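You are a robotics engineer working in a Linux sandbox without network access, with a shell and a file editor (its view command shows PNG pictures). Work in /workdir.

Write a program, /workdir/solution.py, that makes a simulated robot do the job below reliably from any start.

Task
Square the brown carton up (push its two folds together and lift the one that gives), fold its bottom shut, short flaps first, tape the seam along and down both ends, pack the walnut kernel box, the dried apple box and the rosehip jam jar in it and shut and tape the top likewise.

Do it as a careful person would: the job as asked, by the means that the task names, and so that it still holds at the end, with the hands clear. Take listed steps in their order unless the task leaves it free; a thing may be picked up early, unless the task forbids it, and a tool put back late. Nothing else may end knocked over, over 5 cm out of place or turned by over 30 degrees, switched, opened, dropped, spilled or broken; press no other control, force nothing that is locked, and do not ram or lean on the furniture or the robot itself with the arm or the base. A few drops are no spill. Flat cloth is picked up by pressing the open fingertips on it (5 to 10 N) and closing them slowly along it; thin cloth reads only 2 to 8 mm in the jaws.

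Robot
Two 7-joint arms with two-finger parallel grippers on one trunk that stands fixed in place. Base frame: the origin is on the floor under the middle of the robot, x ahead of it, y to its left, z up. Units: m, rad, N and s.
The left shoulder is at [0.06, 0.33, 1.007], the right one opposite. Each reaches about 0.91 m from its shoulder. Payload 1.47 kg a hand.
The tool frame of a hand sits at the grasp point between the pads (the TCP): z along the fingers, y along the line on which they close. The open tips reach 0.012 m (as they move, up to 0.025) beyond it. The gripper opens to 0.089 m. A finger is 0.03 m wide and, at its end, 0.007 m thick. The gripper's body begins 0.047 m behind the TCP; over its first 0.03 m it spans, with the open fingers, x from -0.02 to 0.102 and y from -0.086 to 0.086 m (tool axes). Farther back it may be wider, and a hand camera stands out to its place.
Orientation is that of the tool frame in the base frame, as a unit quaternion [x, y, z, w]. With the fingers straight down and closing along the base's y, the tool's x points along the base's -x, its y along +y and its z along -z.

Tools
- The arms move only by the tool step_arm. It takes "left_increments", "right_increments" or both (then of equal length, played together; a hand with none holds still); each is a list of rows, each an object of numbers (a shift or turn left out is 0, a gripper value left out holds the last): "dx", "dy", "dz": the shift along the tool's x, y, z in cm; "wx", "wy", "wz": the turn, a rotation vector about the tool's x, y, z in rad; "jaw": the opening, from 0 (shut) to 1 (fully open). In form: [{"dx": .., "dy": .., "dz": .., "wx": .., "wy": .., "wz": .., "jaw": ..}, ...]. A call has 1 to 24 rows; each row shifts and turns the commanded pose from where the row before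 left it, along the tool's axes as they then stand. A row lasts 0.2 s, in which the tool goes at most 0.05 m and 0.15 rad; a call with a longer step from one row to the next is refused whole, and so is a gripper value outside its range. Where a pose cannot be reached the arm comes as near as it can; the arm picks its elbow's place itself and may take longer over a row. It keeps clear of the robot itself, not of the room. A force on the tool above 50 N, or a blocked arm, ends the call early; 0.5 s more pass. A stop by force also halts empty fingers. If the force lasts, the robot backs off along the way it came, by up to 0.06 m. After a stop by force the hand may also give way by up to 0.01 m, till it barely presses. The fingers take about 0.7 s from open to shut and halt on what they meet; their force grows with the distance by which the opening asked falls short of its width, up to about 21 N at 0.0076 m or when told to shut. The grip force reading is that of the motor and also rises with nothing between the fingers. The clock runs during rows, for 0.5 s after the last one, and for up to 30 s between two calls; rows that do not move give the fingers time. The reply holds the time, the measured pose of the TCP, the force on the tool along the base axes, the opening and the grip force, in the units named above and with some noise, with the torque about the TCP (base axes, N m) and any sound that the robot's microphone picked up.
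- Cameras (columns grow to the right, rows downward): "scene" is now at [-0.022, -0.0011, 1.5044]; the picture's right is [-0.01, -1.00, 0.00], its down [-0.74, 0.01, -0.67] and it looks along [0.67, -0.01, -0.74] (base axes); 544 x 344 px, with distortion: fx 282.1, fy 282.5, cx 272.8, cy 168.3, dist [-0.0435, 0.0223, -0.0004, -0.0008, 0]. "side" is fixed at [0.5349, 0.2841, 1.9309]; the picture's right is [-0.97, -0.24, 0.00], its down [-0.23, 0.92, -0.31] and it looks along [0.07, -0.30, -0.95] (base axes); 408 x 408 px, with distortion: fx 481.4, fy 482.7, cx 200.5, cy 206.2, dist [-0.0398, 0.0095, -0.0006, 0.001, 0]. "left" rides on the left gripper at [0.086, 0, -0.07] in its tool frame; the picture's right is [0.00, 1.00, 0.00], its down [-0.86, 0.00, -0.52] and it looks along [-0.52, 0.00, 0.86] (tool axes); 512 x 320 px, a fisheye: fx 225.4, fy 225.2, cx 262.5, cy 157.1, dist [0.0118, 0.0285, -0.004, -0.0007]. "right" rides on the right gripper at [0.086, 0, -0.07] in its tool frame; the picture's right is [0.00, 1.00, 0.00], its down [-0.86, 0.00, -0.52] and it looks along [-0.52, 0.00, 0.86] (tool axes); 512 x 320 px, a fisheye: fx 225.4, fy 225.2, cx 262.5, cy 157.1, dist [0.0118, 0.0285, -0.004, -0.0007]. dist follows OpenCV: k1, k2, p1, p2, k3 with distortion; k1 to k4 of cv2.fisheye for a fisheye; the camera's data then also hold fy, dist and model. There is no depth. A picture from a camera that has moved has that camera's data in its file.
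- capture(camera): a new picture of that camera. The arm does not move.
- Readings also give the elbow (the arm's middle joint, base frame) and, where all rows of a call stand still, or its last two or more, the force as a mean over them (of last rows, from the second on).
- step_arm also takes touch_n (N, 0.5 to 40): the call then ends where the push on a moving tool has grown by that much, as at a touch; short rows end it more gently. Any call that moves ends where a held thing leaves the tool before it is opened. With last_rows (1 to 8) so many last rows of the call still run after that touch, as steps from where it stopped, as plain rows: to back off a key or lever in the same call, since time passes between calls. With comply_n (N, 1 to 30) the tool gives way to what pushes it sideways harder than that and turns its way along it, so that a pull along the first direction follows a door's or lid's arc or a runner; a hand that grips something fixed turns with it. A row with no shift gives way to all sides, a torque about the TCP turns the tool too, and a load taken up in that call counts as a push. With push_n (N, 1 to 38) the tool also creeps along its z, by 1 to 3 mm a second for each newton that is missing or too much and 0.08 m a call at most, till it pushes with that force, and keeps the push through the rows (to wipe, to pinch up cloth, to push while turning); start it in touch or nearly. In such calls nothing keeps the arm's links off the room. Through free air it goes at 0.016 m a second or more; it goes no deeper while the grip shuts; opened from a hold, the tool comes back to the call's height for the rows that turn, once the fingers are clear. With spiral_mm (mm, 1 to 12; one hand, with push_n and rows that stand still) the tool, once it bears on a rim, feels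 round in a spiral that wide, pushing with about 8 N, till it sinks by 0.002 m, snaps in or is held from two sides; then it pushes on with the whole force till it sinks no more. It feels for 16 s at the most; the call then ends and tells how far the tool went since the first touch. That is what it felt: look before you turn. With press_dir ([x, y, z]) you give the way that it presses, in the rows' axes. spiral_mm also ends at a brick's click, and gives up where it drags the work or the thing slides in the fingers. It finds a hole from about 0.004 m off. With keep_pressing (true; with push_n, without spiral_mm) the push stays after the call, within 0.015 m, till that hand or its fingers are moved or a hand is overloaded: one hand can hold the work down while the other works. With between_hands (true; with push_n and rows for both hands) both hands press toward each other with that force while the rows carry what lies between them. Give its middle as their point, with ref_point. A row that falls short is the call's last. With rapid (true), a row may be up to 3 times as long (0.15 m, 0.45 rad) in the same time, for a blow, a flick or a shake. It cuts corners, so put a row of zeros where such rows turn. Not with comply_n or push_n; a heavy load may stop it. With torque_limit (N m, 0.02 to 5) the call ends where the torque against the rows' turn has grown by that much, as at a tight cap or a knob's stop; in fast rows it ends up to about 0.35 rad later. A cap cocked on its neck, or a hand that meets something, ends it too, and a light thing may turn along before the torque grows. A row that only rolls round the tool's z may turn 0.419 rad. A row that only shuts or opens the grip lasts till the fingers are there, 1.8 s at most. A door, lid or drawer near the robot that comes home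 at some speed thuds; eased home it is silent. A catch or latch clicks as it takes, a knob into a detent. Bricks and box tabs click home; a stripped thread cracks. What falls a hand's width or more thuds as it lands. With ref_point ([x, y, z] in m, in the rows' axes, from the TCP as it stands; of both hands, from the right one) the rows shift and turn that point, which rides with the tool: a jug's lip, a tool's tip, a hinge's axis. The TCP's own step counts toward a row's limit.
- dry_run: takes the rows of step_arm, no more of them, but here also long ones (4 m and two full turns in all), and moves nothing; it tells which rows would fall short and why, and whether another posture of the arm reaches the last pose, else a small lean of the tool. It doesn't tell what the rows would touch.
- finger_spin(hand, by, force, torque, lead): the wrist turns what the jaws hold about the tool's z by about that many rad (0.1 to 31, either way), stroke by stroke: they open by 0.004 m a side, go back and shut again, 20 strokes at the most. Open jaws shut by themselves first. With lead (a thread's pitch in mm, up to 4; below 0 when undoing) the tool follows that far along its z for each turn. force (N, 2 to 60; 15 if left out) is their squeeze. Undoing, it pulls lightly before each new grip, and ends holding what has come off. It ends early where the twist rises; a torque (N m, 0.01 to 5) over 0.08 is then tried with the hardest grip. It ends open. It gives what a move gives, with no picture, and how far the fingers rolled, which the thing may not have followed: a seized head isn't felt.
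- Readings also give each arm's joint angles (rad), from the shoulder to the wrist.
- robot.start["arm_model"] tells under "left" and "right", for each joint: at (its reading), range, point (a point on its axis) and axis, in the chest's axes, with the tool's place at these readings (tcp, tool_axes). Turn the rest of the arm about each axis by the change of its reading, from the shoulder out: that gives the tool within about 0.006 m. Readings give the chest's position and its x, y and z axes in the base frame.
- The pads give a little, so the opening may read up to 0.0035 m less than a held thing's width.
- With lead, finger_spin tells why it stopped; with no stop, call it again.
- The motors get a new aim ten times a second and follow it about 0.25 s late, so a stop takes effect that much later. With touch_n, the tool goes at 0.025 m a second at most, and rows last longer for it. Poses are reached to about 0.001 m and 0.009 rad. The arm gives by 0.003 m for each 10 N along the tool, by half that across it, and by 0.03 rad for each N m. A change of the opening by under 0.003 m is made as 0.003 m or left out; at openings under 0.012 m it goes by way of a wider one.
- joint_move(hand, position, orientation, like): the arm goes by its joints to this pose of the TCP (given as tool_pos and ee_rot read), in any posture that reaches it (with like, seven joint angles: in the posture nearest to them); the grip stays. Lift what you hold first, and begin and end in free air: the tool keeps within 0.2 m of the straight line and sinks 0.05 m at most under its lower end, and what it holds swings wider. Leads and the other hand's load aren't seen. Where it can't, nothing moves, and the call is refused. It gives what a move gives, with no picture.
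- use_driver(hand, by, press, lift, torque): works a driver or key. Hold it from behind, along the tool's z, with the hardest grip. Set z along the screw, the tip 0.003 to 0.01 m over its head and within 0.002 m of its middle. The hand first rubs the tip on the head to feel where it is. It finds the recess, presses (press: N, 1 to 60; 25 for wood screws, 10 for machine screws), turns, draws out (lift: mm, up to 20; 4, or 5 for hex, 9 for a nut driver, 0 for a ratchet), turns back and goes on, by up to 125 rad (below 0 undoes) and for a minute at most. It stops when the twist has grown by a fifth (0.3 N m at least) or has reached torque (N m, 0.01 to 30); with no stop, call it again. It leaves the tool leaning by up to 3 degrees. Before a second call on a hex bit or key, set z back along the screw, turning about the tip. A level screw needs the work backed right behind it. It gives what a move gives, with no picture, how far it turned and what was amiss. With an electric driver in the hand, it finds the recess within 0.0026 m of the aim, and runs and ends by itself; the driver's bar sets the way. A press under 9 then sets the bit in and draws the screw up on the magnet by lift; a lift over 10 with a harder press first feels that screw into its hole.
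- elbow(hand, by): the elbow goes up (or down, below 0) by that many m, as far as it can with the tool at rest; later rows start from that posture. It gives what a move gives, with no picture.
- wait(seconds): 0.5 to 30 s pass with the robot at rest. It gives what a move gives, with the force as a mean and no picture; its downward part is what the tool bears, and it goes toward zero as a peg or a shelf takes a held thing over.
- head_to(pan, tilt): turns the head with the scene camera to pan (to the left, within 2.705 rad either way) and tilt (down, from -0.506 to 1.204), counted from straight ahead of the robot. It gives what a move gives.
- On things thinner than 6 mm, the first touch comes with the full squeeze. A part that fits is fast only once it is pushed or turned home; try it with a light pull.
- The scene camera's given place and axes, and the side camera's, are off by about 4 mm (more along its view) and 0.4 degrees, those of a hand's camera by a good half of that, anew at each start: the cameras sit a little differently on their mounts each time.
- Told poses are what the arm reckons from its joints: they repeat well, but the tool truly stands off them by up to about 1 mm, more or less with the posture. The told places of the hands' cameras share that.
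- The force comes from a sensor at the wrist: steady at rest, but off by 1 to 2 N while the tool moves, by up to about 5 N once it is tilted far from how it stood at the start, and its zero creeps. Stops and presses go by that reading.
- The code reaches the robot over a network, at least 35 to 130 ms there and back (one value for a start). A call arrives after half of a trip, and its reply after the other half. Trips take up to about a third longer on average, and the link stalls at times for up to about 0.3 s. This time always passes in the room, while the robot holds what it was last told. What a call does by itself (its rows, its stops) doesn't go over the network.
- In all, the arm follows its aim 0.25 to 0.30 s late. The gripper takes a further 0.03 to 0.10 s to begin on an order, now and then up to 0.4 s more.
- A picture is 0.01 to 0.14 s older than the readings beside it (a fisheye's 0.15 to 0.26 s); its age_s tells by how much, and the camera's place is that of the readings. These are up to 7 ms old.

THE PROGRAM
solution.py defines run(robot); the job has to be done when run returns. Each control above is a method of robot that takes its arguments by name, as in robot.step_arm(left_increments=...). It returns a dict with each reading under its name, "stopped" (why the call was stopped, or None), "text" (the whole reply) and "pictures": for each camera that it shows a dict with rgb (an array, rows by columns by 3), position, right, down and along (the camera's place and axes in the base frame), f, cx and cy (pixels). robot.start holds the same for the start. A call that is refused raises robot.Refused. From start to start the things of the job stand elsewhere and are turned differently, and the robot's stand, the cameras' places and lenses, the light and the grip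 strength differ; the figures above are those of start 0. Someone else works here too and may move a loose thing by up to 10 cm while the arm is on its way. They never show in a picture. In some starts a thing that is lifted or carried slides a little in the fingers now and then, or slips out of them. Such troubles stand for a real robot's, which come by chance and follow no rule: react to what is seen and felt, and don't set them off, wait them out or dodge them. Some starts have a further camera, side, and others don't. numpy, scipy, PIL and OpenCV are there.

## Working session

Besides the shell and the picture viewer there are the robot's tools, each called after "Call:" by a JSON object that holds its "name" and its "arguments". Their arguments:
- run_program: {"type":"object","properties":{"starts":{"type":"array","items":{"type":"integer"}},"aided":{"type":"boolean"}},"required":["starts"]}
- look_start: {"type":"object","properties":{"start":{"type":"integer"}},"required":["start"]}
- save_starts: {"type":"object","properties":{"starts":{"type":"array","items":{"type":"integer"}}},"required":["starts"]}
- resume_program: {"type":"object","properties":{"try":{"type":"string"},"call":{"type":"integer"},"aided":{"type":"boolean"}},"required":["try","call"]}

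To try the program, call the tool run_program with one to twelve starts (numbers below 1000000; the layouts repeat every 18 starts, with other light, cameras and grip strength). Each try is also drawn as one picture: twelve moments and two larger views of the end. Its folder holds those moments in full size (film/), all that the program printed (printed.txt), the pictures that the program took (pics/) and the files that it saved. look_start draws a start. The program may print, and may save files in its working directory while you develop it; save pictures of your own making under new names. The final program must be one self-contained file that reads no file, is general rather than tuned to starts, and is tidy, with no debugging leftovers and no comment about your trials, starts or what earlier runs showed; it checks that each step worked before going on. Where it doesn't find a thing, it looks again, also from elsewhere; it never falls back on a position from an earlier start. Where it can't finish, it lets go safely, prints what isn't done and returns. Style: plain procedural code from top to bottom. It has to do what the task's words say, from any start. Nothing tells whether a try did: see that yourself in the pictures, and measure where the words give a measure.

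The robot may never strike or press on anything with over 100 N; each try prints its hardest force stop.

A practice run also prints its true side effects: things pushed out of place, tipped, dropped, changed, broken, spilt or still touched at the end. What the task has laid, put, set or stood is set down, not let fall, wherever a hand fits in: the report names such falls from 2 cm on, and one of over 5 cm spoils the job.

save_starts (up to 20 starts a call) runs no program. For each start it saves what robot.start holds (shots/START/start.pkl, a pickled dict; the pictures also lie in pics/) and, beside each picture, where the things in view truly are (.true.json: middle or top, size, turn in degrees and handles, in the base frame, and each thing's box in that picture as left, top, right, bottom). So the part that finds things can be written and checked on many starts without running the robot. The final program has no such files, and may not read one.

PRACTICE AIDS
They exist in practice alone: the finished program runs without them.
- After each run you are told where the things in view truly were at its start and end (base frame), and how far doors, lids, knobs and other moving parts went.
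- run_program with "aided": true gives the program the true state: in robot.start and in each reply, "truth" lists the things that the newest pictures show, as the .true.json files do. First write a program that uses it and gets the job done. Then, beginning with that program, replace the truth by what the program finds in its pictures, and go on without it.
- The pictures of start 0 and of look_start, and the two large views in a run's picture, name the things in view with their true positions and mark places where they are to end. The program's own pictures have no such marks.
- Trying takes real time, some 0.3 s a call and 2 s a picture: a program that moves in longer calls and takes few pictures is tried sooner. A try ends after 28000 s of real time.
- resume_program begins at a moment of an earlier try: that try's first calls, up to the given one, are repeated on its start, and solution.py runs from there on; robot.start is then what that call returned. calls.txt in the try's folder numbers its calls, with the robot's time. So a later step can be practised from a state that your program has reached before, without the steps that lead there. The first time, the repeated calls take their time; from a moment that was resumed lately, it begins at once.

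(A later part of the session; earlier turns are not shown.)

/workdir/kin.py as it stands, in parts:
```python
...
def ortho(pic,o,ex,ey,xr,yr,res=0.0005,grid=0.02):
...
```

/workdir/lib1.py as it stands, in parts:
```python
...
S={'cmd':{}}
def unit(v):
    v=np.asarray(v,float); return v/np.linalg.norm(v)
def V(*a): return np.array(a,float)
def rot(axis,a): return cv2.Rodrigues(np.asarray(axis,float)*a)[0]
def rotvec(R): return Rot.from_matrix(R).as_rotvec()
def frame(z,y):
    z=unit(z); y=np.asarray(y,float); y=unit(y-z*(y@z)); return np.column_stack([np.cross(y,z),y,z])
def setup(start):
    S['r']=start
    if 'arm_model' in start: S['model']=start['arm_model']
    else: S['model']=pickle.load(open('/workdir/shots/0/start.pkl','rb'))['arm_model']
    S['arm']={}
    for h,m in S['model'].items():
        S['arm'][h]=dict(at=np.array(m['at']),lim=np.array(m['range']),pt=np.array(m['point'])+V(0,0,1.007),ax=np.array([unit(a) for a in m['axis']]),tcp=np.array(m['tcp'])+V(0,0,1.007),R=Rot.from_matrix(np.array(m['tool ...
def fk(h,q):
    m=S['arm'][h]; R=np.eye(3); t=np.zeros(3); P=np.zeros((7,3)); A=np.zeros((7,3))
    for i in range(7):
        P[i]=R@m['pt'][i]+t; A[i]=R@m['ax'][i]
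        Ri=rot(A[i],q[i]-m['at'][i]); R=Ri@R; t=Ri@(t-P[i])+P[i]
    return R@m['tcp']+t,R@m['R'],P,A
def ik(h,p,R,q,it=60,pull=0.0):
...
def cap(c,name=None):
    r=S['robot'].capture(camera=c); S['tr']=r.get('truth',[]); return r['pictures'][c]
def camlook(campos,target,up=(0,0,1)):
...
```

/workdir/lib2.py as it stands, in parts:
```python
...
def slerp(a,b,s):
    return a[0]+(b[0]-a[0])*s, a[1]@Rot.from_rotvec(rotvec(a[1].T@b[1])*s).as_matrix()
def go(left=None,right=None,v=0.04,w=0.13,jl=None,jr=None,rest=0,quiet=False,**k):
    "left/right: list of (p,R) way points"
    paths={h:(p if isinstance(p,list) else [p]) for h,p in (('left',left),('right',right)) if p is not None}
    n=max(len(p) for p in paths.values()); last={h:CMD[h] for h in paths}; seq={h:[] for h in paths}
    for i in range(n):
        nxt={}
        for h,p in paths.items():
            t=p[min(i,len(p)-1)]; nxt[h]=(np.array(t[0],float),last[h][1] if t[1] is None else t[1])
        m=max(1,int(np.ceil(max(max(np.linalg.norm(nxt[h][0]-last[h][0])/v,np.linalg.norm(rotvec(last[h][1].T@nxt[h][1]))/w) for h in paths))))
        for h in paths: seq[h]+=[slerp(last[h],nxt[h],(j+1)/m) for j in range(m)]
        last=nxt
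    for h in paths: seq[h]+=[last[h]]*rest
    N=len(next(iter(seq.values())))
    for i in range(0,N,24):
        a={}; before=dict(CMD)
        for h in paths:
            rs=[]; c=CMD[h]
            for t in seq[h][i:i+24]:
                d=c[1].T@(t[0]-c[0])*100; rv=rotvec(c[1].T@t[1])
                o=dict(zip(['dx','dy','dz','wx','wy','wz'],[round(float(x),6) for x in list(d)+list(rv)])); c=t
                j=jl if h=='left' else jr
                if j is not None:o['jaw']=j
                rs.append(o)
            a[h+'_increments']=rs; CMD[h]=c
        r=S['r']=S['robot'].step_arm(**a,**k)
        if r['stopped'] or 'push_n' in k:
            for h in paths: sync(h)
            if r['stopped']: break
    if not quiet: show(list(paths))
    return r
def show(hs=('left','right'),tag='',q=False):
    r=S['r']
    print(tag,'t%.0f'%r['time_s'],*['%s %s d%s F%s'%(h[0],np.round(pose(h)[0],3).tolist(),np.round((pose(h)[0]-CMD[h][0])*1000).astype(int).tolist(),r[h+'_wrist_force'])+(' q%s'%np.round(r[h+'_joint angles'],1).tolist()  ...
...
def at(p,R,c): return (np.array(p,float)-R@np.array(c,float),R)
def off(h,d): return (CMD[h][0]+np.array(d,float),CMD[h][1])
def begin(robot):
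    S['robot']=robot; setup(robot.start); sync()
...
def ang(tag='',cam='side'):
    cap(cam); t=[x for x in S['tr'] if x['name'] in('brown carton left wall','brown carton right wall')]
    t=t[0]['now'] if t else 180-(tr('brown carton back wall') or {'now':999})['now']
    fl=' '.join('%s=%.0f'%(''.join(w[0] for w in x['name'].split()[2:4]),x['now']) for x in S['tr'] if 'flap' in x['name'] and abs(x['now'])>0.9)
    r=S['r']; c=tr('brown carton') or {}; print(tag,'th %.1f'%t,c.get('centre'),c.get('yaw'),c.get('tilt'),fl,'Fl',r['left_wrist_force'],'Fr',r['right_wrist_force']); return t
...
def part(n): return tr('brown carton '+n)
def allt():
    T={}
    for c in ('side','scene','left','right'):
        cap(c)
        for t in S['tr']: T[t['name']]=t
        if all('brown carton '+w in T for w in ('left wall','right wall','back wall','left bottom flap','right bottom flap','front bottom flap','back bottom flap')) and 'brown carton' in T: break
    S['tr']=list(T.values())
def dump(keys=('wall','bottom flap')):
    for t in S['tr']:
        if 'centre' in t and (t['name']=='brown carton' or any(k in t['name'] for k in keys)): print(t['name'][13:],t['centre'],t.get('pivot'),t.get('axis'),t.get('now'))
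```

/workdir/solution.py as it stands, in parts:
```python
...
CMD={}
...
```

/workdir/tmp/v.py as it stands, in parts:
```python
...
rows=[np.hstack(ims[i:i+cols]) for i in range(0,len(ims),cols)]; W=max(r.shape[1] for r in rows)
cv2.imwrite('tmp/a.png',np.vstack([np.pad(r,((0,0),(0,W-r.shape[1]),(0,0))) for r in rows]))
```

```bash
cd /workdir; cat > tmp/fit.py <<'EOF'
exec(open('lib1.py').read()); exec(open('lib2.py').read())
setup(pickle.load(open('shots/0/start.pkl','rb')))
log=pickle.load(open('runs/024_start0/iklog.pkl','rb'))
def null(h,q):
    p0,R0,P,A=fk(h,q); J=np.vstack([np.cross(A,p0-P).T,A.T]); n=np.linalg.svd(J)[2][-1]
    el=np.cross(A[:3],P[3]-P[:3]).T@n[:3]
    return n*(1 if n[2]>0 else -1)
def track(h,q,a,b,n=10):
    for s in np.linspace(0,1,n+1)[1:]:
        q=ik(h,*slerp(a,b,s),q)[0]
    return q
for h in ('left','right'):
    print(h)
    for i in range(1,len(log)):
        if log[i] is None or log[i-1] is None: continue
        q0,_=log[i-1][h]; q1,c=log[i][h]
        a=fk(h,q0)[:2]; b=fk(h,q1)[:2]
        qp=track(h,q0,a,b); n=null(h,q1)
        if i<5 or i%3==0: print(i,np.round(q1,2),'dq %.2f'%np.linalg.norm(q1-q0),'null dev %.3f'%((q1-qp)@n),'n',np.round(n,2),'err %.3f'%np.linalg.norm(b[0]-c[0]))
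EOF
python3 tmp/fit.py
```

```text
left
1 [-0.33 -0.02 -0.18  1.52 -0.    1.63  2.64] dq 0.01 null dev 0.001 n [-0.71  0.    0.7   0.    0.01 -0.   -0.01] err 0.001
2 [-0.33 -0.02 -0.18  1.52 -0.    1.63  2.64] dq 0.00 null dev 0.000 n [-0.71  0.    0.7   0.    0.01 -0.   -0.01] err 0.001
3 [-0.33 -0.02 -0.18  1.52 -0.    1.63  2.64] dq 0.00 null dev 0.000 n [-0.71  0.    0.7   0.    0.01 -0.   -0.01] err 0.001
6 [-0.93 -0.82  1.06  2.3  -0.77  0.54  1.66] dq 0.05 null dev 0.001 n [-0.28 -0.41  0.11  0.08  0.66 -0.3  -0.44] err 0.001
9 [-0.88 -0.88  1.08  2.4  -0.76  0.52  1.73] dq 0.05 null dev 0.001 n [-0.26 -0.41  0.11  0.08  0.67 -0.3  -0.46] err 0.001
12 [ 0.39 -0.15 -0.4   2.29  0.03 -0.08  0.88] dq 1.95 null dev 0.043 n [-0.29  0.02  0.39 -0.    0.67  0.   -0.57] err 0.001
15 [ 1.61 -0.53 -1.56  2.11  0.44 -0.04  0.28] dq 0.08 null dev 0.000 n [ 0.03  0.1   0.04 -0.07  0.76  0.05 -0.64] err 0.002
18 [ 1.71 -0.24 -1.73  2.1   0.32  0.05  0.21] dq 0.42 null dev 0.002 n [-0.15 -0.15  0.1   0.05 -0.76 -0.05  0.61] err 0.001
21 [ 1.76  0.4  -1.77  2.05 -0.63  0.35  0.43] dq 0.29 null dev 0.023 n [-0.14  0.36  0.02  0.08  0.74 -0.2  -0.5 ] err 0.000
24 [ 2.02  0.44 -1.95  2.05 -0.55  0.47  0.37] dq 0.10 null dev 0.006 n [-0.3   0.36  0.15  0.06  0.7  -0.19 -0.47] err 0.001
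27 [ 2.18  0.04 -2.06  1.83  0.08  0.76  0.25] dq 0.40 null dev 0.053 n [-0.72  0.05  0.69 -0.    0.09  0.   -0.06] err 0.001
30 [ 2.16 -0.33 -2.06  1.77  0.68  0.85  0.19] dq 0.05 null dev 0.009 n [-0.48 -0.27  0.65  0.04 -0.42 -0.19  0.24] err 0.002
33 [ 2.27 -0.34 -2.08  1.72  0.64  0.8   0.28] dq 0.07 null dev -0.035 n [-0.47 -0.26  0.65  0.04 -0.44 -0.17  0.25] err 0.000
36 [ 2.14  0.   -1.93  1.86  0.48  0.53 -0.4 ] dq 0.38 null dev 0.048 n [-0.71  0.01  0.7  -0.    0.02  0.   -0.01] err 0.000
39 [ 2.31  0.17 -2.07  2.02  0.71  0.32 -0.84] dq 0.10 null dev 0.009 n [-0.63  0.17  0.55 -0.05  0.41  0.13 -0.28] err 0.001
42 [ 2.27  0.22 -2.05  2.1   0.78  0.28 -0.73] dq 0.23 null dev 0.016 n [-0.57  0.21  0.48 -0.06  0.51  0.17 -0.34] err 0.001
45 [ 2.04  0.27 -1.94  2.06  0.65  0.35 -0.27] dq 0.05 null dev 0.001 n [-0.46  0.28  0.35 -0.07  0.62  0.18 -0.42] err 0.018
48 [ 1.81  0.25 -1.64  2.02  0.55  0.3  -0.14] dq 0.15 null dev -0.000 n [-0.15  0.32  0.06 -0.07  0.75  0.16 -0.53] err 0.019
51 [ 1.96  0.54 -1.81  2.19  0.48  0.28 -0.14] dq 0.21 null dev -0.000 n [-0.16  0.29  0.11 -0.06  0.75  0.14 -0.54] err 0.013
54 [ 1.97  0.82 -1.83  2.36  0.4   0.23 -0.16] dq 0.06 null dev 0.002 n [-0.11  0.25  0.11 -0.06  0.76  0.1  -0.57] err 0.006
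57 [ 1.84  0.75 -1.78  2.27  0.37  0.22 -0.18] dq 0.06 null dev 0.001 n [-0.09  0.24  0.09 -0.05  0.76  0.09 -0.57] err 0.010
60 [ 2.15  0.22 -2.25  2.04  0.27  0.68 -1.02] dq 0.42 null dev 0.010 n [-0.66  0.17  0.57 -0.02  0.36  0.06 -0.25] err 0.013
63 [ 2.12  0.16 -2.33  1.96  0.29  0.91 -1.29] dq 0.10 null dev 0.006 n [-0.71  0.11  0.64 -0.01  0.21  0.04 -0.15] err 0.017
right
1 [ 1.53 -0.69 -0.83  1.67 -0.52  1.93 -2.51] dq 0.00 null dev 0.001 n [-0.64  0.42  0.07  0.06  0.39 -0.28 -0.42] err 0.001
2 [ 1.53 -0.69 -0.83  1.67 -0.52  1.93 -2.51] dq 0.00 null dev 0.000 n [-0.64  0.42  0.07  0.06  0.39 -0.28 -0.42] err 0.001
3 [ 1.53 -0.69 -0.83  1.67 -0.52  1.93 -2.51] dq 0.00 null dev 0.000 n [-0.64  0.42  0.07  0.06  0.39 -0.28 -0.42] err 0.001
6 [-1.19 -0.48  0.97  2.44 -0.75 -0.69  0.86] dq 0.05 null dev -0.006 n [-0.55 -0.32  0.29 -0.1  -0.33 -0.24  0.58] err 0.001
9 [-1.27 -0.45  1.    2.5  -0.73 -0.78  0.78] dq 0.06 null dev 0.021 n [-0.58 -0.34  0.34 -0.09 -0.27 -0.25  0.54] err 0.000
12 [-1.84 -0.8   1.13  1.54 -2.34 -1.17  2.56] dq 0.63 null dev -0.010 n [ 0.25  0.41  0.32 -0.09 -0.63  0.3   0.42] err 0.001
15 [-2.07 -0.89  1.24  1.34 -2.44 -1.4   2.65] dq 0.08 null dev 0.033 n [ 0.15  0.4   0.47 -0.08 -0.6   0.25  0.4 ] err 0.001
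18 [-2.02 -0.93  1.26  1.34 -2.39 -1.29  2.7 ] dq 0.13 null dev 0.028 n [ 0.13  0.39  0.47 -0.08 -0.62  0.26  0.38] err 0.000
21 [-2.12 -1.03  1.26  0.97 -2.2  -1.16  2.85] dq 0.18 null dev -0.019 n [ 0.08  0.29  0.56 -0.08 -0.69  0.23  0.26] err 0.001
24 [-2.44 -1.07  1.16  0.43 -1.98 -1.36  3.07] dq 0.01 null dev 0.025 n [ 0.26  0.05  0.55  0.38 -0.65  0.22 -0.11] err 0.017
27 [-2.22 -0.89  1.26  1.43 -1.79 -1.31  2.71] dq 0.32 null dev -0.003 n [ 0.18  0.46  0.42 -0.04 -0.59  0.45  0.14] err 0.032
30 [-2.74 -0.62  1.7   1.53 -1.68 -1.49  2.77] dq 0.11 null dev -0.002 n [-0.11  0.47  0.56 -0.02 -0.5   0.44  0.06] err 0.032
33 [-2.82 -0.7   1.75  1.22 -1.64 -1.52  3.02] dq 0.16 null dev -0.004 n [-0.11  0.38  0.63 -0.01 -0.55  0.37  0.03] err 0.031
36 [-1.92 -0.84  1.23  1.7  -2.19 -1.2   2.37] dq 0.46 null dev -0.012 n [ 0.2   0.48  0.32 -0.09 -0.58  0.37  0.38] err 0.032
39 [-1.72 -0.98  1.17  1.79 -2.33 -1.08  2.24] dq 0.04 null dev -0.001 n [ 0.21  0.45  0.3  -0.09 -0.59  0.32  0.45] err 0.031
42 [-2.1  -0.81  1.33  1.46 -2.2  -1.51  2.49] dq 0.69 null dev -0.019 n [ 0.14  0.47  0.45 -0.08 -0.55  0.36  0.34] err 0.032
45 [-2.57 -0.4   2.    1.51 -2.05 -1.64  3.07] dq 0.06 null dev 0.056 n [-0.39  0.3   0.72 -0.05 -0.35  0.28  0.19] err 0.051
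48 [-2.49 -0.35  1.98  1.6  -2.09 -1.57  3.05] dq 0.05 null dev 0.099 n [-0.42  0.3   0.72 -0.05 -0.32  0.27  0.2 ] err 0.062
51 [-2.16 -0.57  1.46  1.24 -2.36 -1.31  3.  ] dq 0.38 null dev 0.002 n [ 0.05  0.37  0.53 -0.08 -0.63  0.24  0.35] err 0.028
54 [-2.05 -1.03  1.09  1.42 -2.29 -0.68  2.76] dq 0.09 null dev -0.009 n [ 0.14  0.28  0.33 -0.11 -0.72  0.21  0.47] err 0.098
57 [-2.2  -1.12  1.06  1.22 -2.2  -0.81  2.85] dq 0.11 null dev -0.006 n [ 0.15  0.29  0.42 -0.1  -0.72  0.24  0.37] err 0.094
60 [-0.47 -0.43  0.52  2.22 -3.03  0.18  2.42] dq 0.90 null dev -0.017 n [-0.48 -0.11  0.47 -0.02 -0.4  -0.03  0.61] err 0.013
63 [ 0.61 -0.54 -0.45  2.31 -2.94  0.16  1.8 ] dq 0.11 null dev -0.091 n [-0.41  0.11  0.41 -0.03 -0.44 -0.05  0.67] err 0.025
```

```bash
cd /workdir; for r in 016 020 021 024; do stat -c '%y %n' runs/${r}_start0/solution.py runs/${r}_start0/film.png; done
python3 - <<'EOF'
import json,glob,numpy as np,cv2
im=np.full((900,1500,3),255,np.uint8)
def P(p,k): 
    return (int((k%6)*250+125-p[1]*140-20),int((k//6)*300+290-(p[0]-0.3)*250))
for s in range(18):
    T={}
    for f in glob.glob('shots/%d/pics/*.true.json'%s)+glob.glob('shots/%d/*.true.json'%s):
        d=json.load(open(f)); d=d['things'] if isinstance(d,dict) and 'things' in d else d
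        for t in d: T[t['name']]=t
    g=lambda n:(T[n]['centre'][:2],T[n].get('yaw')) if n in T else None
    print(s,'carton',g('brown carton'),'gun',g('blue tape gun'),'board',g('produce board'),'leaf',g('carton leaflet'))
EOF
```

```text
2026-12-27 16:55:03.377454840 +0000 runs/016_start0/solution.py
1970-01-01 00:00:00.000000000 +0000 runs/016_start0/film.png
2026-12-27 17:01:49.125160747 +0000 runs/020_start0/solution.py
1970-01-01 00:00:00.000000000 +0000 runs/020_start0/film.png
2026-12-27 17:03:39.676360666 +0000 runs/021_start0/solution.py
1970-01-01 00:00:00.000000000 +0000 runs/021_start0/film.png
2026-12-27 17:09:56.125091063 +0000 runs/024_start0/solution.py
1970-01-01 00:00:00.000000000 +0000 runs/024_start0/film.png
0 carton ([0.674, -0.18], -90.0) gun None board None leaf None
1 carton ([0.655, -0.252], -67.0) gun None board None leaf None
2 carton None gun None board ([0.598, 0.234], 0.0) leaf None
3 carton ([0.642, -0.224], -78.0) gun None board None leaf None
4 carton ([0.643, -0.194], -84.0) gun None board ([0.707, 0.193], 2.0) leaf None
5 carton None gun None board None leaf None
6 carton ([0.668, -0.169], -85.0) gun ([0.698, -0.497], 4.0) board None leaf None
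7 carton ([0.662, -0.178], -85.0) gun None board None leaf None
8 carton ([0.632, -0.267], -62.0) gun ([0.731, -0.63], 18.0) board None leaf None
9 carton ([0.664, -0.219], -97.0) gun None board None leaf None
10 carton None gun None board ([0.661, 0.127], -82.0) leaf None
11 carton ([0.67, -0.133], -81.0) gun None board None leaf None
12 carton None gun ([0.689, -0.515], -6.0) board None leaf None
13 carton ([0.652, -0.193], -72.0) gun None board None leaf None
14 carton ([0.646, -0.122], -89.0) gun None board None leaf None
15 carton ([0.625, -0.196], -79.0) gun None board ([0.767, 0.1], -25.0) leaf None
16 carton ([0.628, -0.192], -84.0) gun None board None leaf None
17 carton ([0.663, -0.15], -84.0) gun ([0.701, -0.542], 18.0) board None leaf None
```

```bash
cd /workdir; cat > tmp/lay.py <<'EOF'
from kin import *
ims=[]
for s in range(18):
    st=pickle.load(open('shots/%d/start.pkl'%s,'rb')); pic=st['pictures']['side']
    im=ortho(pic,[0,0,0.74],[0,-1,0],[1,0,0],(-0.45,0.8),(0.4,1.12),res=0.0035,grid=0)
    for x in (0.5,0.6,0.7,0.8,0.9):
        for y in np.arange(-0.4,0.71,0.1): cv2.circle(im,(int((y+0.45)/0.0035),int((1.12-x)/0.0035)),1,(0,255,0) if abs(y)>0.01 else (0,0,255),-1)
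    cv2.putText(im,str(s),(3,14),0,0.5,(0,255,255),2); ims.append(im)
ims+=[ims[0]*0]*2
cv2.imwrite('tmp/a.png',np.vstack([np.hstack(ims[i:i+4]) for i in range(0,20,4)]))
EOF
PYTHONPATH=. python3 tmp/lay.py
```

```text
Traceback (most recent call last):
  File "/workdir/tmp/lay.py", line 1, in <module>
    from kin import *
  File "/workdir/kin.py", line 1, in <module>
    import numpy as np, pickle, cv2
ModuleNotFoundError: No module named 'cv2'
```

View /workdir/tmp/a.png

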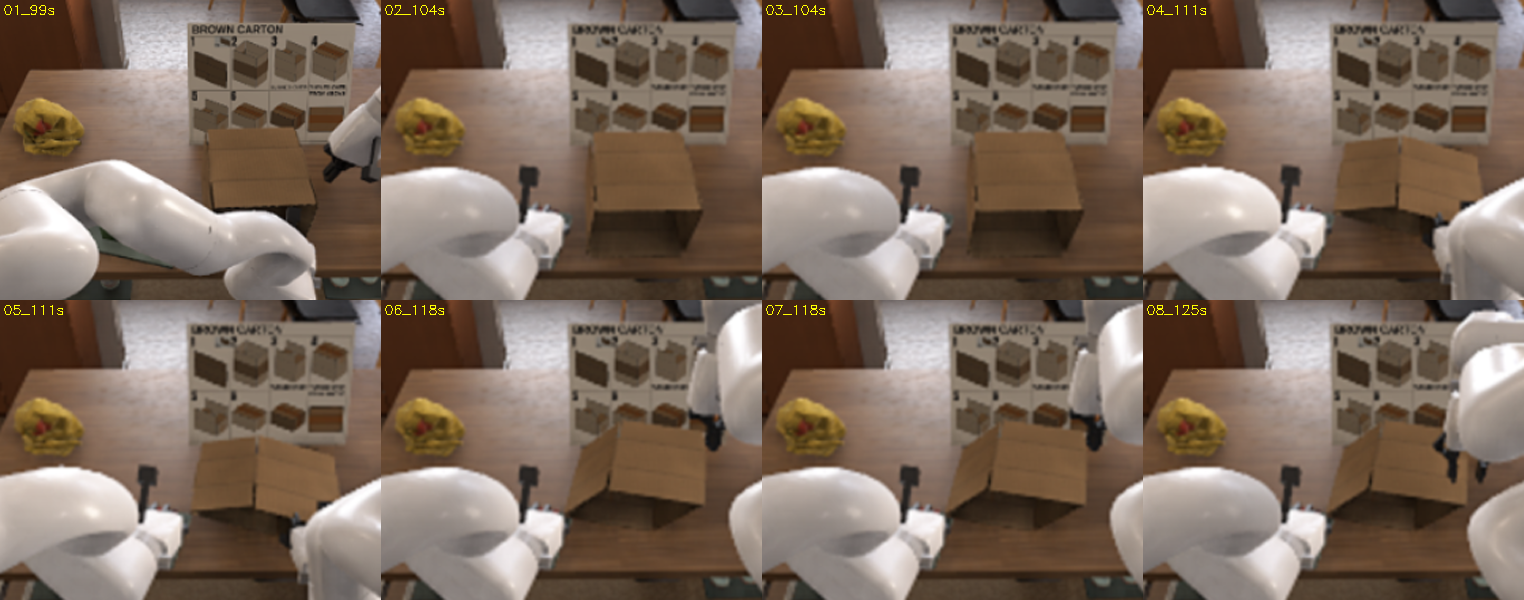

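```bash
cd /workdir; sed -i '1i import sys; sys.path.insert(0,"/workdir")' tmp/lay.py; python3 tmp/lay.py && echo ok
```

```text
ok
```

View /workdir/tmp/a.png

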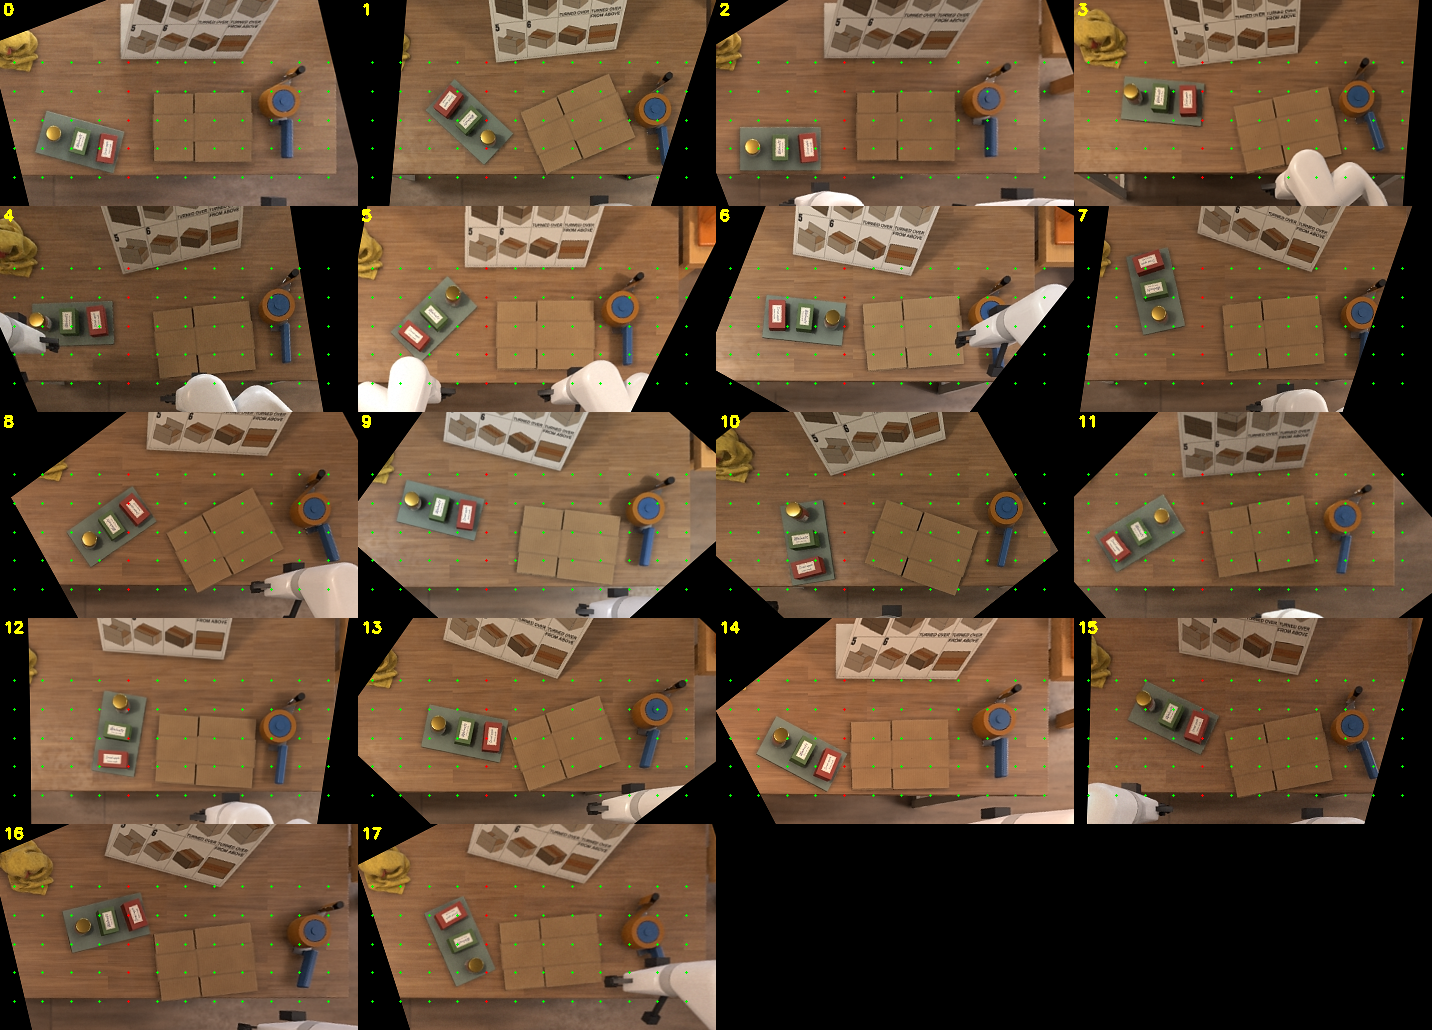

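```bash
cd /workdir
python3 - <<'EOF'
s=open('lib2.py').read()
s=s.replace("if r['stopped'] or 'push_n' in k:","if r['stopped'] or 'push_n' in k or 'out of reach' in r['text']:")
s+='''
def dense(path,v=0.04,w=0.2):
    out=[path[0]]
    for b in path[1:]:
        a=out[-1]; m=max(1,int(np.ceil(max(np.linalg.norm(b[0]-a[0])/v,np.linalg.norm(rotvec(a[1].T@b[1]))/w))))
        out+=[slerp(a,b,(j+1)/m) for j in range(m)]
    return out
def rate(h,q,path):
    "worst margin along the path when tracked from q"
    lim=S['arm'][h]['lim']; worst=9; qs=[]; why=''
    for t in path:
        q1,e,el=ik(h,t[0],t[1],q,it=12)
        p0,R0,P,A=fk(h,q1); J=np.vstack([np.cross(A,p0-P).T,0.3*A.T]); sv=np.linalg.svd(J,compute_uv=False)[-1]
        m={'lim':min((q1-lim[:,0]).min(),(lim[:,1]-q1).min()),'sing':sv*8,'elbow':(el[2]-0.93)*3,'in':(el[1]*(1 if h=='left' else -1)-0.08)*4,'err':1-e*500}
        k=min(m,key=m.get)
        if m[k]<worst: worst=m[k]; why=k
        q=q1; qs.append(q)
        if e>0.01: break
    return worst,why,qs
def seeds(h,t,n=24):
    rng=np.random.default_rng(0); lim=S['arm'][h]['lim']; out=[]
    for i in range(n):
        q0=np.array([rng.uniform(-1.2,1.2),rng.uniform(0.1,1),rng.uniform(-1.2,1.2),1.6,rng.uniform(-2.8,2.8),rng.uniform(-1,2),rng.uniform(-2.8,2.8)])
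        q,e,el=ik(h,t[0],t[1],q0,it=40)
        if e<1e-3 and not any(np.abs(q-o).max()<0.25 for o in out): out.append(q)
    return out
def plan(h,path,verbose=True,n=24):
    d=dense(path); res=sorted(((*rate(h,q,d),q) for q in seeds(h,d[0],n)),key=lambda r:-r[0])
    if not res:
        print('plan: no posture'); return -9,None
    r=res[0]
    if verbose: print('plan',h,'%.2f'%r[0],r[1],np.round(r[3],1).tolist(),'->',np.round(r[2][-1],1).tolist())
    return r[0],r[3]
def stage(h,path):
    m,q=plan(h,path); 
    r=S['r']=S['robot'].joint_move(hand=h,position=[float(x) for x in path[0][0]],orientation=[float(x) for x in Rot.from_matrix(path[0][1]).as_quat()],like=[float(x) for x in q]); CMD[h]=path[0]
    if np.abs(np.array(r[h+'_joint angles'])-q).max()>0.3 or 'leant' in r['text']: show([h],'STAGE',q=True)
def hdir(heading,down):
    h,d=np.radians([heading,down]); return V(np.cos(h)*np.cos(d),np.sin(h)*np.cos(d),-np.sin(d))
'''
open('lib2.py','w').write(s)
EOF
cat > tmp/o.py <<'EOF'
exec(open('lib1.py').read()); exec(open('lib2.py').read())
setup(pickle.load(open('shots/0/start.pkl','rb')))
EOF
cat > tmp/p1.py <<'EOF'
exec(open('tmp/o.py').read())
import time
c=V(0.569,-0.16,0.885)
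for hd in (0,20,40,60):
  for s in (1,-1):
    R=frame(hdir(hd,0),[0,0,s]); R1=rot(Y,np.pi/2)@R; t=time.time()
    print(hd,s,end=' '); plan('right',[(c-0.08*R[:,2]+V(0,-0.1,0.2),R),(c-0.08*R[:,2],R),(c,R),(c+V(0,0,0.06),rot(Y,0.2)@R),(V(0.67,-0.24,1.0),R1),(V(0.67,-0.24,0.95),R1)])
print(time.time()-t)
EOF
python3 tmp/p1.py
```

```text
0 1 plan right 0.26 lim [0.5, -0.7, -0.3, 2.8, -2.7, 0.7, 1.0] -> [0.4, 0.5, -0.3, 1.4, 0.1, 1.2, -1.5]
0 -1 plan right -0.02 err [0.9, -0.2, -0.4, 2.9, 0.5, -1.3, 1.4] -> [0.9, 0.8, -1.1, 1.3, 0.7, 1.4, 1.3]
20 1 plan right -3.16 err [-1.9, 0.8, 1.9, 3.0, -0.2, -0.9, -2.3] -> [-0.5, 0.6, 0.8, 1.5, -0.1, 1.2, -1.4]
20 -1 plan right -4.20 err [-0.2, -0.1, -0.1, 2.9, -0.6, -1.3, 1.8] -> [-0.0, 0.4, 0.1, 2.9, -0.3, -1.6, 1.5]
40 1 plan right 0.43 elbow [-1.7, 0.5, 1.2, 2.5, -1.4, -1.0, -1.2] -> [-0.9, 1.0, 1.2, 1.5, -0.2, 1.1, -1.4]
40 -1 plan right 0.39 lim [0.5, -0.6, -0.8, 2.7, 1.7, 0.8, -0.8] -> [0.5, 0.7, -0.8, 1.4, 1.2, 1.6, 1.1]
60 1 plan right -0.08 elbow [-1.9, 1.5, 1.8, 2.5, 0.1, 0.5, -3.0] -> [-1.0, 1.1, 1.2, 1.5, 0.1, 1.1, -1.6]
60 -1 plan right 0.71 lim [-1.0, -0.0, 0.5, 2.3, 1.6, 1.6, -0.7] -> [-0.5, 0.7, 0.5, 1.5, 0.8, 1.3, 1.1]
0.3507719039916992
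```

```bash
cd /workdir; cat > tmp/e1.py <<'EOF'
def run(robot):
    begin(robot); t=ang()
    go(off('left',[-0.08,0,0.03]),off('right',[0,-0.08,0.05]),v=0.02,quiet=True)
    go(off('left',[0,0.35,0.2]),off('right',[-0.1,-0.1,0.15]),quiet=True); ang()
    f=part('back bottom flap')
    c=np.array(f['centre'])+V(-0.027,-0.02,0)
    R=frame(hdir(40,0),[0,0,1]); R1=rot(Y,np.pi/2)@R; z=R[:,2]; e=V(0.67,-0.23,1.0)
    path=[(c-0.06*z+V(0,-0.18,0.15),R),(c-0.06*z,R),(c,R),(c+V(0,0,0.06),rot(Y,0.2)@R),(e,R1),(e-0.06*Z,R1)]
    stage('right',path)
    go(None,path[1],jr=0.4,quiet=True); go(None,path[2],v=0.02); go(None,path[2],jr=0,rest=6); ang()
    go(None,path[3:5],v=0.02,w=0.1); show(['right'],q=True); ang()
    go(None,path[5],v=0.004,touch_n=1.5); ang()
    go(None,CMD['right'],jr=0.4,rest=4,quiet=True); go(None,off('right',[0,-0.03,0.08])); go(None,off('right',[-0.1,-0.25,0.0])); allt(); dump(('wall','flap'))
EOF
cat lib1.py lib2.py tmp/e1.py > solution.py
```

```text
(no output)
```

Call:
{"name": "resume_program", "arguments": {"try": "014_start0", "call": 77, "aided": true}}

```text
start 0: the program ran to its end; ended at 129 s after 17 calls; force stops 0; side effects: none; picture: runs/025_start0/film.png
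truly, at the start (base frame, m): brown carton middle [0.674, -0.18, 0.742], turned -90.0 degrees; walnut kernel box middle [0.626, 0.177, 0.769], turned -15.0 degrees; brown carton inside top [0.632, -0.18, 0.813], turned -90.0 degrees; dried apple box middle [0.601, 0.085, 0.767], turned -10.0 degrees; rosehip jam jar middle [0.65, 0.266, 0.781], turned -5.0 degrees; brown carton left bottom flap middle [0.595, -0.15, 0.748], turned to 0.0 degrees (shut 90.0, open 0.0); brown carton front bottom flap middle [0.591, -0.18, 0.742], turned to 0.0 degrees (shut 90.0, open 0.0); brown carton back bottom flap middle [0.591, -0.32, 0.751], turned to 0.0 degrees (shut 90.0, open 0.0); brown carton left wall middle [0.674, -0.15, 0.748], turned to 2.0 degrees (shut 90.0, open 0.0); brown carton back wall middle [0.674, -0.32, 0.751], turned to 178.0 degrees (shut 90.0, open 0.0)
truly, at the end (base frame, m): brown carton middle [0.587, -0.172, 0.859], turned -91.0 degrees; walnut kernel box middle [0.626, 0.177, 0.769], turned -15.0 degrees; brown carton inside top [0.659, -0.174, 0.901], turned -91.0 degrees; dried apple box middle [0.601, 0.085, 0.767], turned -10.0 degrees; rosehip jam jar middle [0.65, 0.266, 0.781], turned -5.0 degrees; brown carton right bottom flap middle [0.653, -0.297, 0.939], turned to -1.3 degrees (shut 90.0, open 0.0); produce board middle [0.625, 0.174, 0.744], turned -15.0 degrees; brown carton right wall middle [0.654, -0.296, 0.859], turned to 73.0 degrees (shut 90.0, open 0.0); brown carton left bottom flap middle [0.658, -0.092, 0.939], turned to 0.0 degrees (shut 90.0, open 0.0); brown carton left wall middle [0.658, -0.092, 0.859], turned to 73.0 degrees (shut 90.0, open 0.0); blue tape gun middle [0.719, -0.51, 0.769], turned 0.0 degrees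; brown carton front bottom flap middle [0.587, -0.172, 0.943], turned to 0.0 degrees (shut 90.0, open 0.0); brown carton back bottom flap middle [0.731, -0.216, 0.942], turned to -11.1 degrees (shut 90.0, open 0.0); brown carton right top flap middle [0.653, -0.295, 0.779], turned to 0.6 degrees (shut 90.0, open 0.0); brown carton left top flap middle [0.658, -0.091, 0.779], turned to -1.4 degrees (shut 90.0, open 0.0); brown carton back wall middle [0.724, -0.216, 0.859], turned to 107.0 degrees (shut 90.0, open 0.0)
truly, parts that move: brown carton left bottom flap turns from 90 (shut) to 0 (open) degrees: 0 at the start, 0 to 0 on the way, 0 at the end; brown carton front bottom flap turns from 90 (shut) to 0 (open) degrees: 0 at the start, 0 to 0 on the way, 0 at the end; brown carton back bottom flap turns from 90 (shut) to 0 (open) degrees: 0 at the start, -12.5 to 0.2 on the way, -11.1 at the end; brown carton left wall turns from 90 (shut) to 0 (open) degrees: 2 at the start, 2 to 85.9 on the way, 73 at the end; brown carton back wall turns from 90 (shut) to 0 (open) degrees: 178 at the start, 94.1 to 178 on the way, 107 at the end; brown carton right bottom flap turns from 90 (shut) to 0 (open) degrees: -1.4 at the start, -1.4 to -1.3 on the way, -1.3 at the end; brown carton right wall turns from 90 (shut) to 0 (open) degrees: 85.9 at the start, 71.2 to 85.9 on the way, 73 at the end; brown carton right top flap turns from 90 (shut) to 0 (open) degrees: -0 at the start, -0 to 0.6 on the way, 0.6 at the end
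 th 85.9 [0.676, -0.109, 0.742] -88.0 0 rb=-1 Fl [2.1, 3.5, 8.3] Fr [-0.4, -0.9, -0.7]
 th 84.1 [0.664, -0.112, 0.742] -89.0 0 rb=-1 Fl [-0.2, -0.2, -0.9] Fr [-0.2, -0.9, -0.7]
plan right 0.39 elbow [-1.6, 0.7, 1.0, 2.4, -1.6, -1.0, -1.3] -> [-0.8, 0.9, 1.1, 1.5, -0.1, 1.1, -1.5]
STAGE t111 r [0.508, -0.366, 1.035] d[0, 0, 0] F[-1.1, -0.9, -3.2] q[-2.1, 1.6, 1.6, 2.8, -0.2, 0.1, -2.9]
 t115 r [0.554, -0.147, 0.885] d[0, 0, 0] F[-1.6, -1.0, -2.9]
 t117 r [0.554, -0.147, 0.885] d[0, 0, 0] F[-1.2, -0.8, -1.9]
 th 84.1 [0.664, -0.112, 0.742] -89.0 0 rb=-1 Fl [-0.2, 0.3, -0.9] Fr [-1.2, -0.8, -1.9]
 t122 r [0.67, -0.23, 1.0] d[0, 0, 0] F[-0.5, -1.5, -2.2]
 t122 r [0.67, -0.23, 1.0] d[0, 0, 0] F[-0.5, -1.5, -2.2] q[-0.8, 0.7, 1.0, 1.4, 0.1, 1.2, -1.5]
 th 71.3 [0.548, -0.168, 0.858] -90.0 78 bb=-12 rb=-1 lt=-1 ft=1 Fl [0.3, 0.0, -0.4] Fr [-0.5, -1.5, -2.2]
 t123 r [0.671, -0.23, 0.999] d[0, 0, 0] F[-0.5, -1.0, -1.8] stopped in row 3 (right hand): the force on the tool changed by as much as was asked; the commanded 
 th 72.5 [0.547, -0.171, 0.858] -90.0 78 bb=-12 rb=-1 lt=-1 ft=1 Fl [0.3, 0.1, -0.6] Fr [-0.5, -1.0, -1.8]
 t126 r [0.67, -0.259, 1.078] d[-1, 0, -1] F[-0.3, -1.0, -1.6]
 t128 r [0.57, -0.509, 1.077] d[-2, 0, -2] F[-0.5, -1.1, -1.2]
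 [0.587, -0.172, 0.859] None None None
right bottom flap [0.653, -0.297, 0.939] [0.653, -0.296, 0.903] [-0.95, 0.31, 0.0] -1.3
right wall [0.654, -0.296, 0.859] [0.587, -0.272, 0.859] [0.0, 0.0, 1.0] 73.0
left bottom flap [0.658, -0.092, 0.939] [0.658, -0.092, 0.903] [0.95, -0.31, 0.0] 0.0
left wall [0.658, -0.092, 0.859] [0.724, -0.116, 0.859] [0.0, 0.0, 1.0] 73.0
front bottom flap [0.587, -0.172, 0.943] [0.587, -0.172, 0.907] [0.02, 1.0, 0.0] 0.0
back bottom flap [0.731, -0.216, 0.942] [0.724, -0.216, 0.907] [-0.02, -1.0, 0.0] -11.1
right top flap [0.653, -0.295, 0.779] [0.653, -0.296, 0.815] [0.95, -0.31, 0.0] 0.6
left top flap [0.658, -0.091, 0.779] [0.658, -0.092, 0.815] [-0.95, 0.31, 0.0] -1.4
back wall [0.724, -0.216, 0.859] [0.721, -0.316, 0.859] [0.0, 0.0, 1.0] 107.0
```

```bash
cd /workdir
tail -1 runs/025_start0/calls.txt; cat > tmp/e1.py <<'EOF'
def run(robot):
    begin(robot); allt()
    H={h:np.array(part(h+' bottom flap')['pivot']) for h in ('left','right')}
    def T(h,al,r=0.055,o=0.004):
        n=-Y if h=='left' else Y; a=np.radians(al); le=np.radians(np.interp(al,[0,90],[35,22]))
        z=unit(n*np.sin(le)-Z*np.cos(le)+X*0.3); R=frame(z,-Y)
        return at(H[h]+r*(n*np.sin(a)+Z*np.cos(a))+o*(-n*np.cos(a)+Z*np.sin(a)),R,V(0,0,0.025))
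    P={}
    for h,s in (('left',1),('right',-1)):
        t=T(h,-20); P[h]=[(t[0]+V(-0.05,0.18*s,0.12),t[1]),t]
        stage(h,P[h]+[T(h,a) for a in (30,90,140)])
    go(P['left'][1],P['right'][1],jl=0,jr=0); last=-20
    for al in (10,30,-10,60,0,90,70,50,10,90,120,90,10,140,90,10):
        xs=np.linspace(last,al,6)[1:]
        go([T('left',x) for x in xs],[T('right',x) for x in xs],v=0.02,rest=4,quiet=True); ang(al); last=al
EOF
cat lib1.py lib2.py tmp/e1.py > solution.py
```

```text
94 128.5 s capture
```

Call:
{"name": "resume_program", "arguments": {"try": "025_start0", "call": 91, "aided": true}}

```text
start 0: the program ran to its end; ended at 178 s after 36 calls; force stops 0; side effects: none; picture: runs/026_start0/film.png
truly, at the start (base frame, m): brown carton middle [0.674, -0.18, 0.742], turned -90.0 degrees; walnut kernel box middle [0.626, 0.177, 0.769], turned -15.0 degrees; brown carton inside top [0.632, -0.18, 0.813], turned -90.0 degrees; dried apple box middle [0.601, 0.085, 0.767], turned -10.0 degrees; rosehip jam jar middle [0.65, 0.266, 0.781], turned -5.0 degrees; brown carton left bottom flap middle [0.595, -0.15, 0.748], turned to 0.0 degrees (shut 90.0, open 0.0); brown carton front bottom flap middle [0.591, -0.18, 0.742], turned to 0.0 degrees (shut 90.0, open 0.0); brown carton back bottom flap middle [0.591, -0.32, 0.751], turned to 0.0 degrees (shut 90.0, open 0.0); brown carton left wall middle [0.674, -0.15, 0.748], turned to 2.0 degrees (shut 90.0, open 0.0); brown carton back wall middle [0.674, -0.32, 0.751], turned to 178.0 degrees (shut 90.0, open 0.0)
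truly, at the end (base frame, m): brown carton middle [0.517, -0.244, 0.859], turned -108.0 degrees; walnut kernel box middle [0.626, 0.177, 0.769], turned -15.0 degrees; brown carton inside top [0.585, -0.266, 0.901], turned -108.0 degrees; dried apple box middle [0.601, 0.085, 0.767], turned -10.0 degrees; rosehip jam jar middle [0.65, 0.266, 0.781], turned -5.0 degrees; brown carton back bottom flap middle [0.648, -0.319, 0.942], turned to -11.3 degrees (shut 90.0, open 0.0); brown carton right bottom flap middle [0.547, -0.377, 0.939], turned to -1.3 degrees (shut 90.0, open 0.0); brown carton left bottom flap middle [0.611, -0.184, 0.939], turned to 1.3 degrees (shut 90.0, open 0.0); brown carton front bottom flap middle [0.517, -0.244, 0.943], turned to 0.0 degrees (shut 90.0, open 0.0); brown carton back wall middle [0.641, -0.316, 0.859], turned to 102.8 degrees (shut 90.0, open 0.0); brown carton right wall middle [0.547, -0.377, 0.859], turned to 77.2 degrees (shut 90.0, open 0.0); brown carton left wall middle [0.611, -0.183, 0.859], turned to 77.2 degrees (shut 90.0, open 0.0); brown carton back top flap middle [0.641, -0.316, 0.775], turned to -0.6 degrees (shut 90.0, open 0.0); brown carton right top flap middle [0.547, -0.376, 0.779], turned to 0.6 degrees (shut 90.0, open 0.0); brown carton left top flap middle [0.611, -0.183, 0.779], turned to -1.3 degrees (shut 90.0, open 0.0); brown carton front top flap middle [0.518, -0.244, 0.775], turned to 0.7 degrees (shut 90.0, open 0.0)
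truly, parts that move: brown carton left bottom flap turns from 90 (shut) to 0 (open) degrees: 0 at the start, -0.1 to 2.5 on the way, 1.3 at the end; brown carton front bottom flap turns from 90 (shut) to 0 (open) degrees: 0 at the start, 0 to 0 on the way, 0 at the end; brown carton back bottom flap turns from 90 (shut) to 0 (open) degrees: 0 at the start, -12.5 to 0.2 on the way, -11.3 at the end; brown carton left wall turns from 90 (shut) to 0 (open) degrees: 2 at the start, 2 to 85.9 on the way, 77.2 at the end; brown carton back wall turns from 90 (shut) to 0 (open) degrees: 178 at the start, 94.1 to 178 on the way, 102.8 at the end; brown carton right bottom flap turns from 90 (shut) to 0 (open) degrees: -1.4 at the start, -1.5 to -1.3 on the way, -1.3 at the end; brown carton right wall turns from 90 (shut) to 0 (open) degrees: 85.9 at the start, 71.2 to 85.9 on the way, 77.2 at the end; brown carton right top flap turns from 90 (shut) to 0 (open) degrees: -0 at the start, -0 to 0.6 on the way, 0.6 at the end
plan left 0.61 in [-0.5, -0.2, 0.6, 2.0, 0.8, 1.0, -0.3] -> [0.4, 0.6, 0.4, 1.6, -0.2, 0.5, 0.7]
plan right 0.78 sing [-0.4, 0.2, -0.3, 1.5, 0.7, 1.6, -0.8] -> [0.1, 0.2, -0.0, 2.1, 0.7, 0.6, -0.6]
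 t135 l [0.609, -0.054, 0.982] d[0, 0, 0] F[0.6, 0.4, -0.3] r [0.608, -0.331, 0.981] d[0, 0, 0] F[-0.7, -0.9, -0.6]
10 th 72.4 [0.547, -0.211, 0.859] -116.0 90 bb=-10 rb=-2 lt=-1 ft=1 Fl [0.3, 0.5, -0.3] Fr [-0.7, -0.8, -1.1]
30 th 72.4 [0.547, -0.211, 0.859] -116.0 90 bb=-10 rb=-2 lt=-1 ft=1 Fl [0.2, 0.2, -0.6] Fr [-0.4, -0.7, -1.1]
-10 th 72.4 [0.547, -0.211, 0.859] -116.0 90 bb=-10 rb=-2 lt=-1 ft=1 Fl [0.4, 0.5, -0.7] Fr [-0.8, -0.9, -1.4]
60 th 75.3 [0.538, -0.222, 0.859] -115.0 90 bb=-10 rb=-2 lt=-1 ft=1 Fl [-0.1, 0.2, -0.5] Fr [-0.5, -0.2, -0.8]
0 th 75.3 [0.538, -0.222, 0.859] -115.0 90 bb=-10 rb=-2 lt=-1 ft=1 Fl [-0.2, 0.7, -0.6] Fr [-0.3, -1.0, -1.5]
90 th 76.5 [0.529, -0.232, 0.859] -113.0 90 lb=2 bb=-10 rb=-1 lt=-1 ft=1 Fl [0.4, 0.1, 0.0] Fr [-0.5, -0.5, -0.9]
70 th 76.5 [0.529, -0.232, 0.859] -113.0 90 lb=2 bb=-10 rb=-1 lt=-1 ft=1 Fl [0.5, 0.3, -0.4] Fr [-0.5, -0.4, -0.9]
50 th 76.5 [0.529, -0.232, 0.859] -113.0 90 lb=2 bb=-10 rb=-1 lt=-1 ft=1 Fl [0.0, 0.1, -0.5] Fr [-0.6, -0.5, -1.3]
10 th 76.5 [0.529, -0.232, 0.859] -113.0 90 bb=-10 rb=-1 lb=2 lt=-1 ft=1 Fl [0.3, 0.2, -0.4] Fr [-0.8, -0.7, -1.2]
90 th 76.6 [0.529, -0.232, 0.859] -113.0 90 lb=2 bb=-10 rb=-1 lt=-1 ft=1 Fl [0.5, 0.7, -0.4] Fr [-0.6, -0.5, -0.8]
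120 th 76.6 [0.531, -0.231, 0.86] -113.0 90 lb=2 bb=-10 rb=-1 lt=-1 Fl [0.4, 0.4, 23.3] Fr [0.0, -0.2, -1.0]
90 th 76.6 [0.529, -0.232, 0.859] -112.0 90 lb=2 bb=-10 rb=-1 lt=-1 ft=1 Fl [0.4, 0.1, -0.5] Fr [-0.6, -0.5, -1.1]
10 th 76.6 [0.529, -0.232, 0.859] -112.0 90 bb=-10 rb=-1 lb=2 lt=-1 ft=1 Fl [0.1, 0.6, -0.7] Fr [-0.5, -0.6, -0.9]
140 th 76.5 [0.53, -0.227, 0.859] -113.0 90 bb=-11 rb=-1 bt=-1 ft=1 lt=-1 Fl [-0.2, 0.0, -1.4] Fr [-0.2, -0.3, -0.8]
90 th 77.2 [0.517, -0.244, 0.859] -108.0 90 lb=1 bb=-11 rb=-1 lt=-1 Fl [0.1, 0.1, -0.9] Fr [-0.5, -0.4, -0.6]
10 th 77.2 [0.517, -0.244, 0.859] -108.0 90 bb=-11 rb=-1 lb=1 lt=-1 Fl [0.3, 0.5, -0.7] Fr [-0.5, -0.9, -0.9]
```

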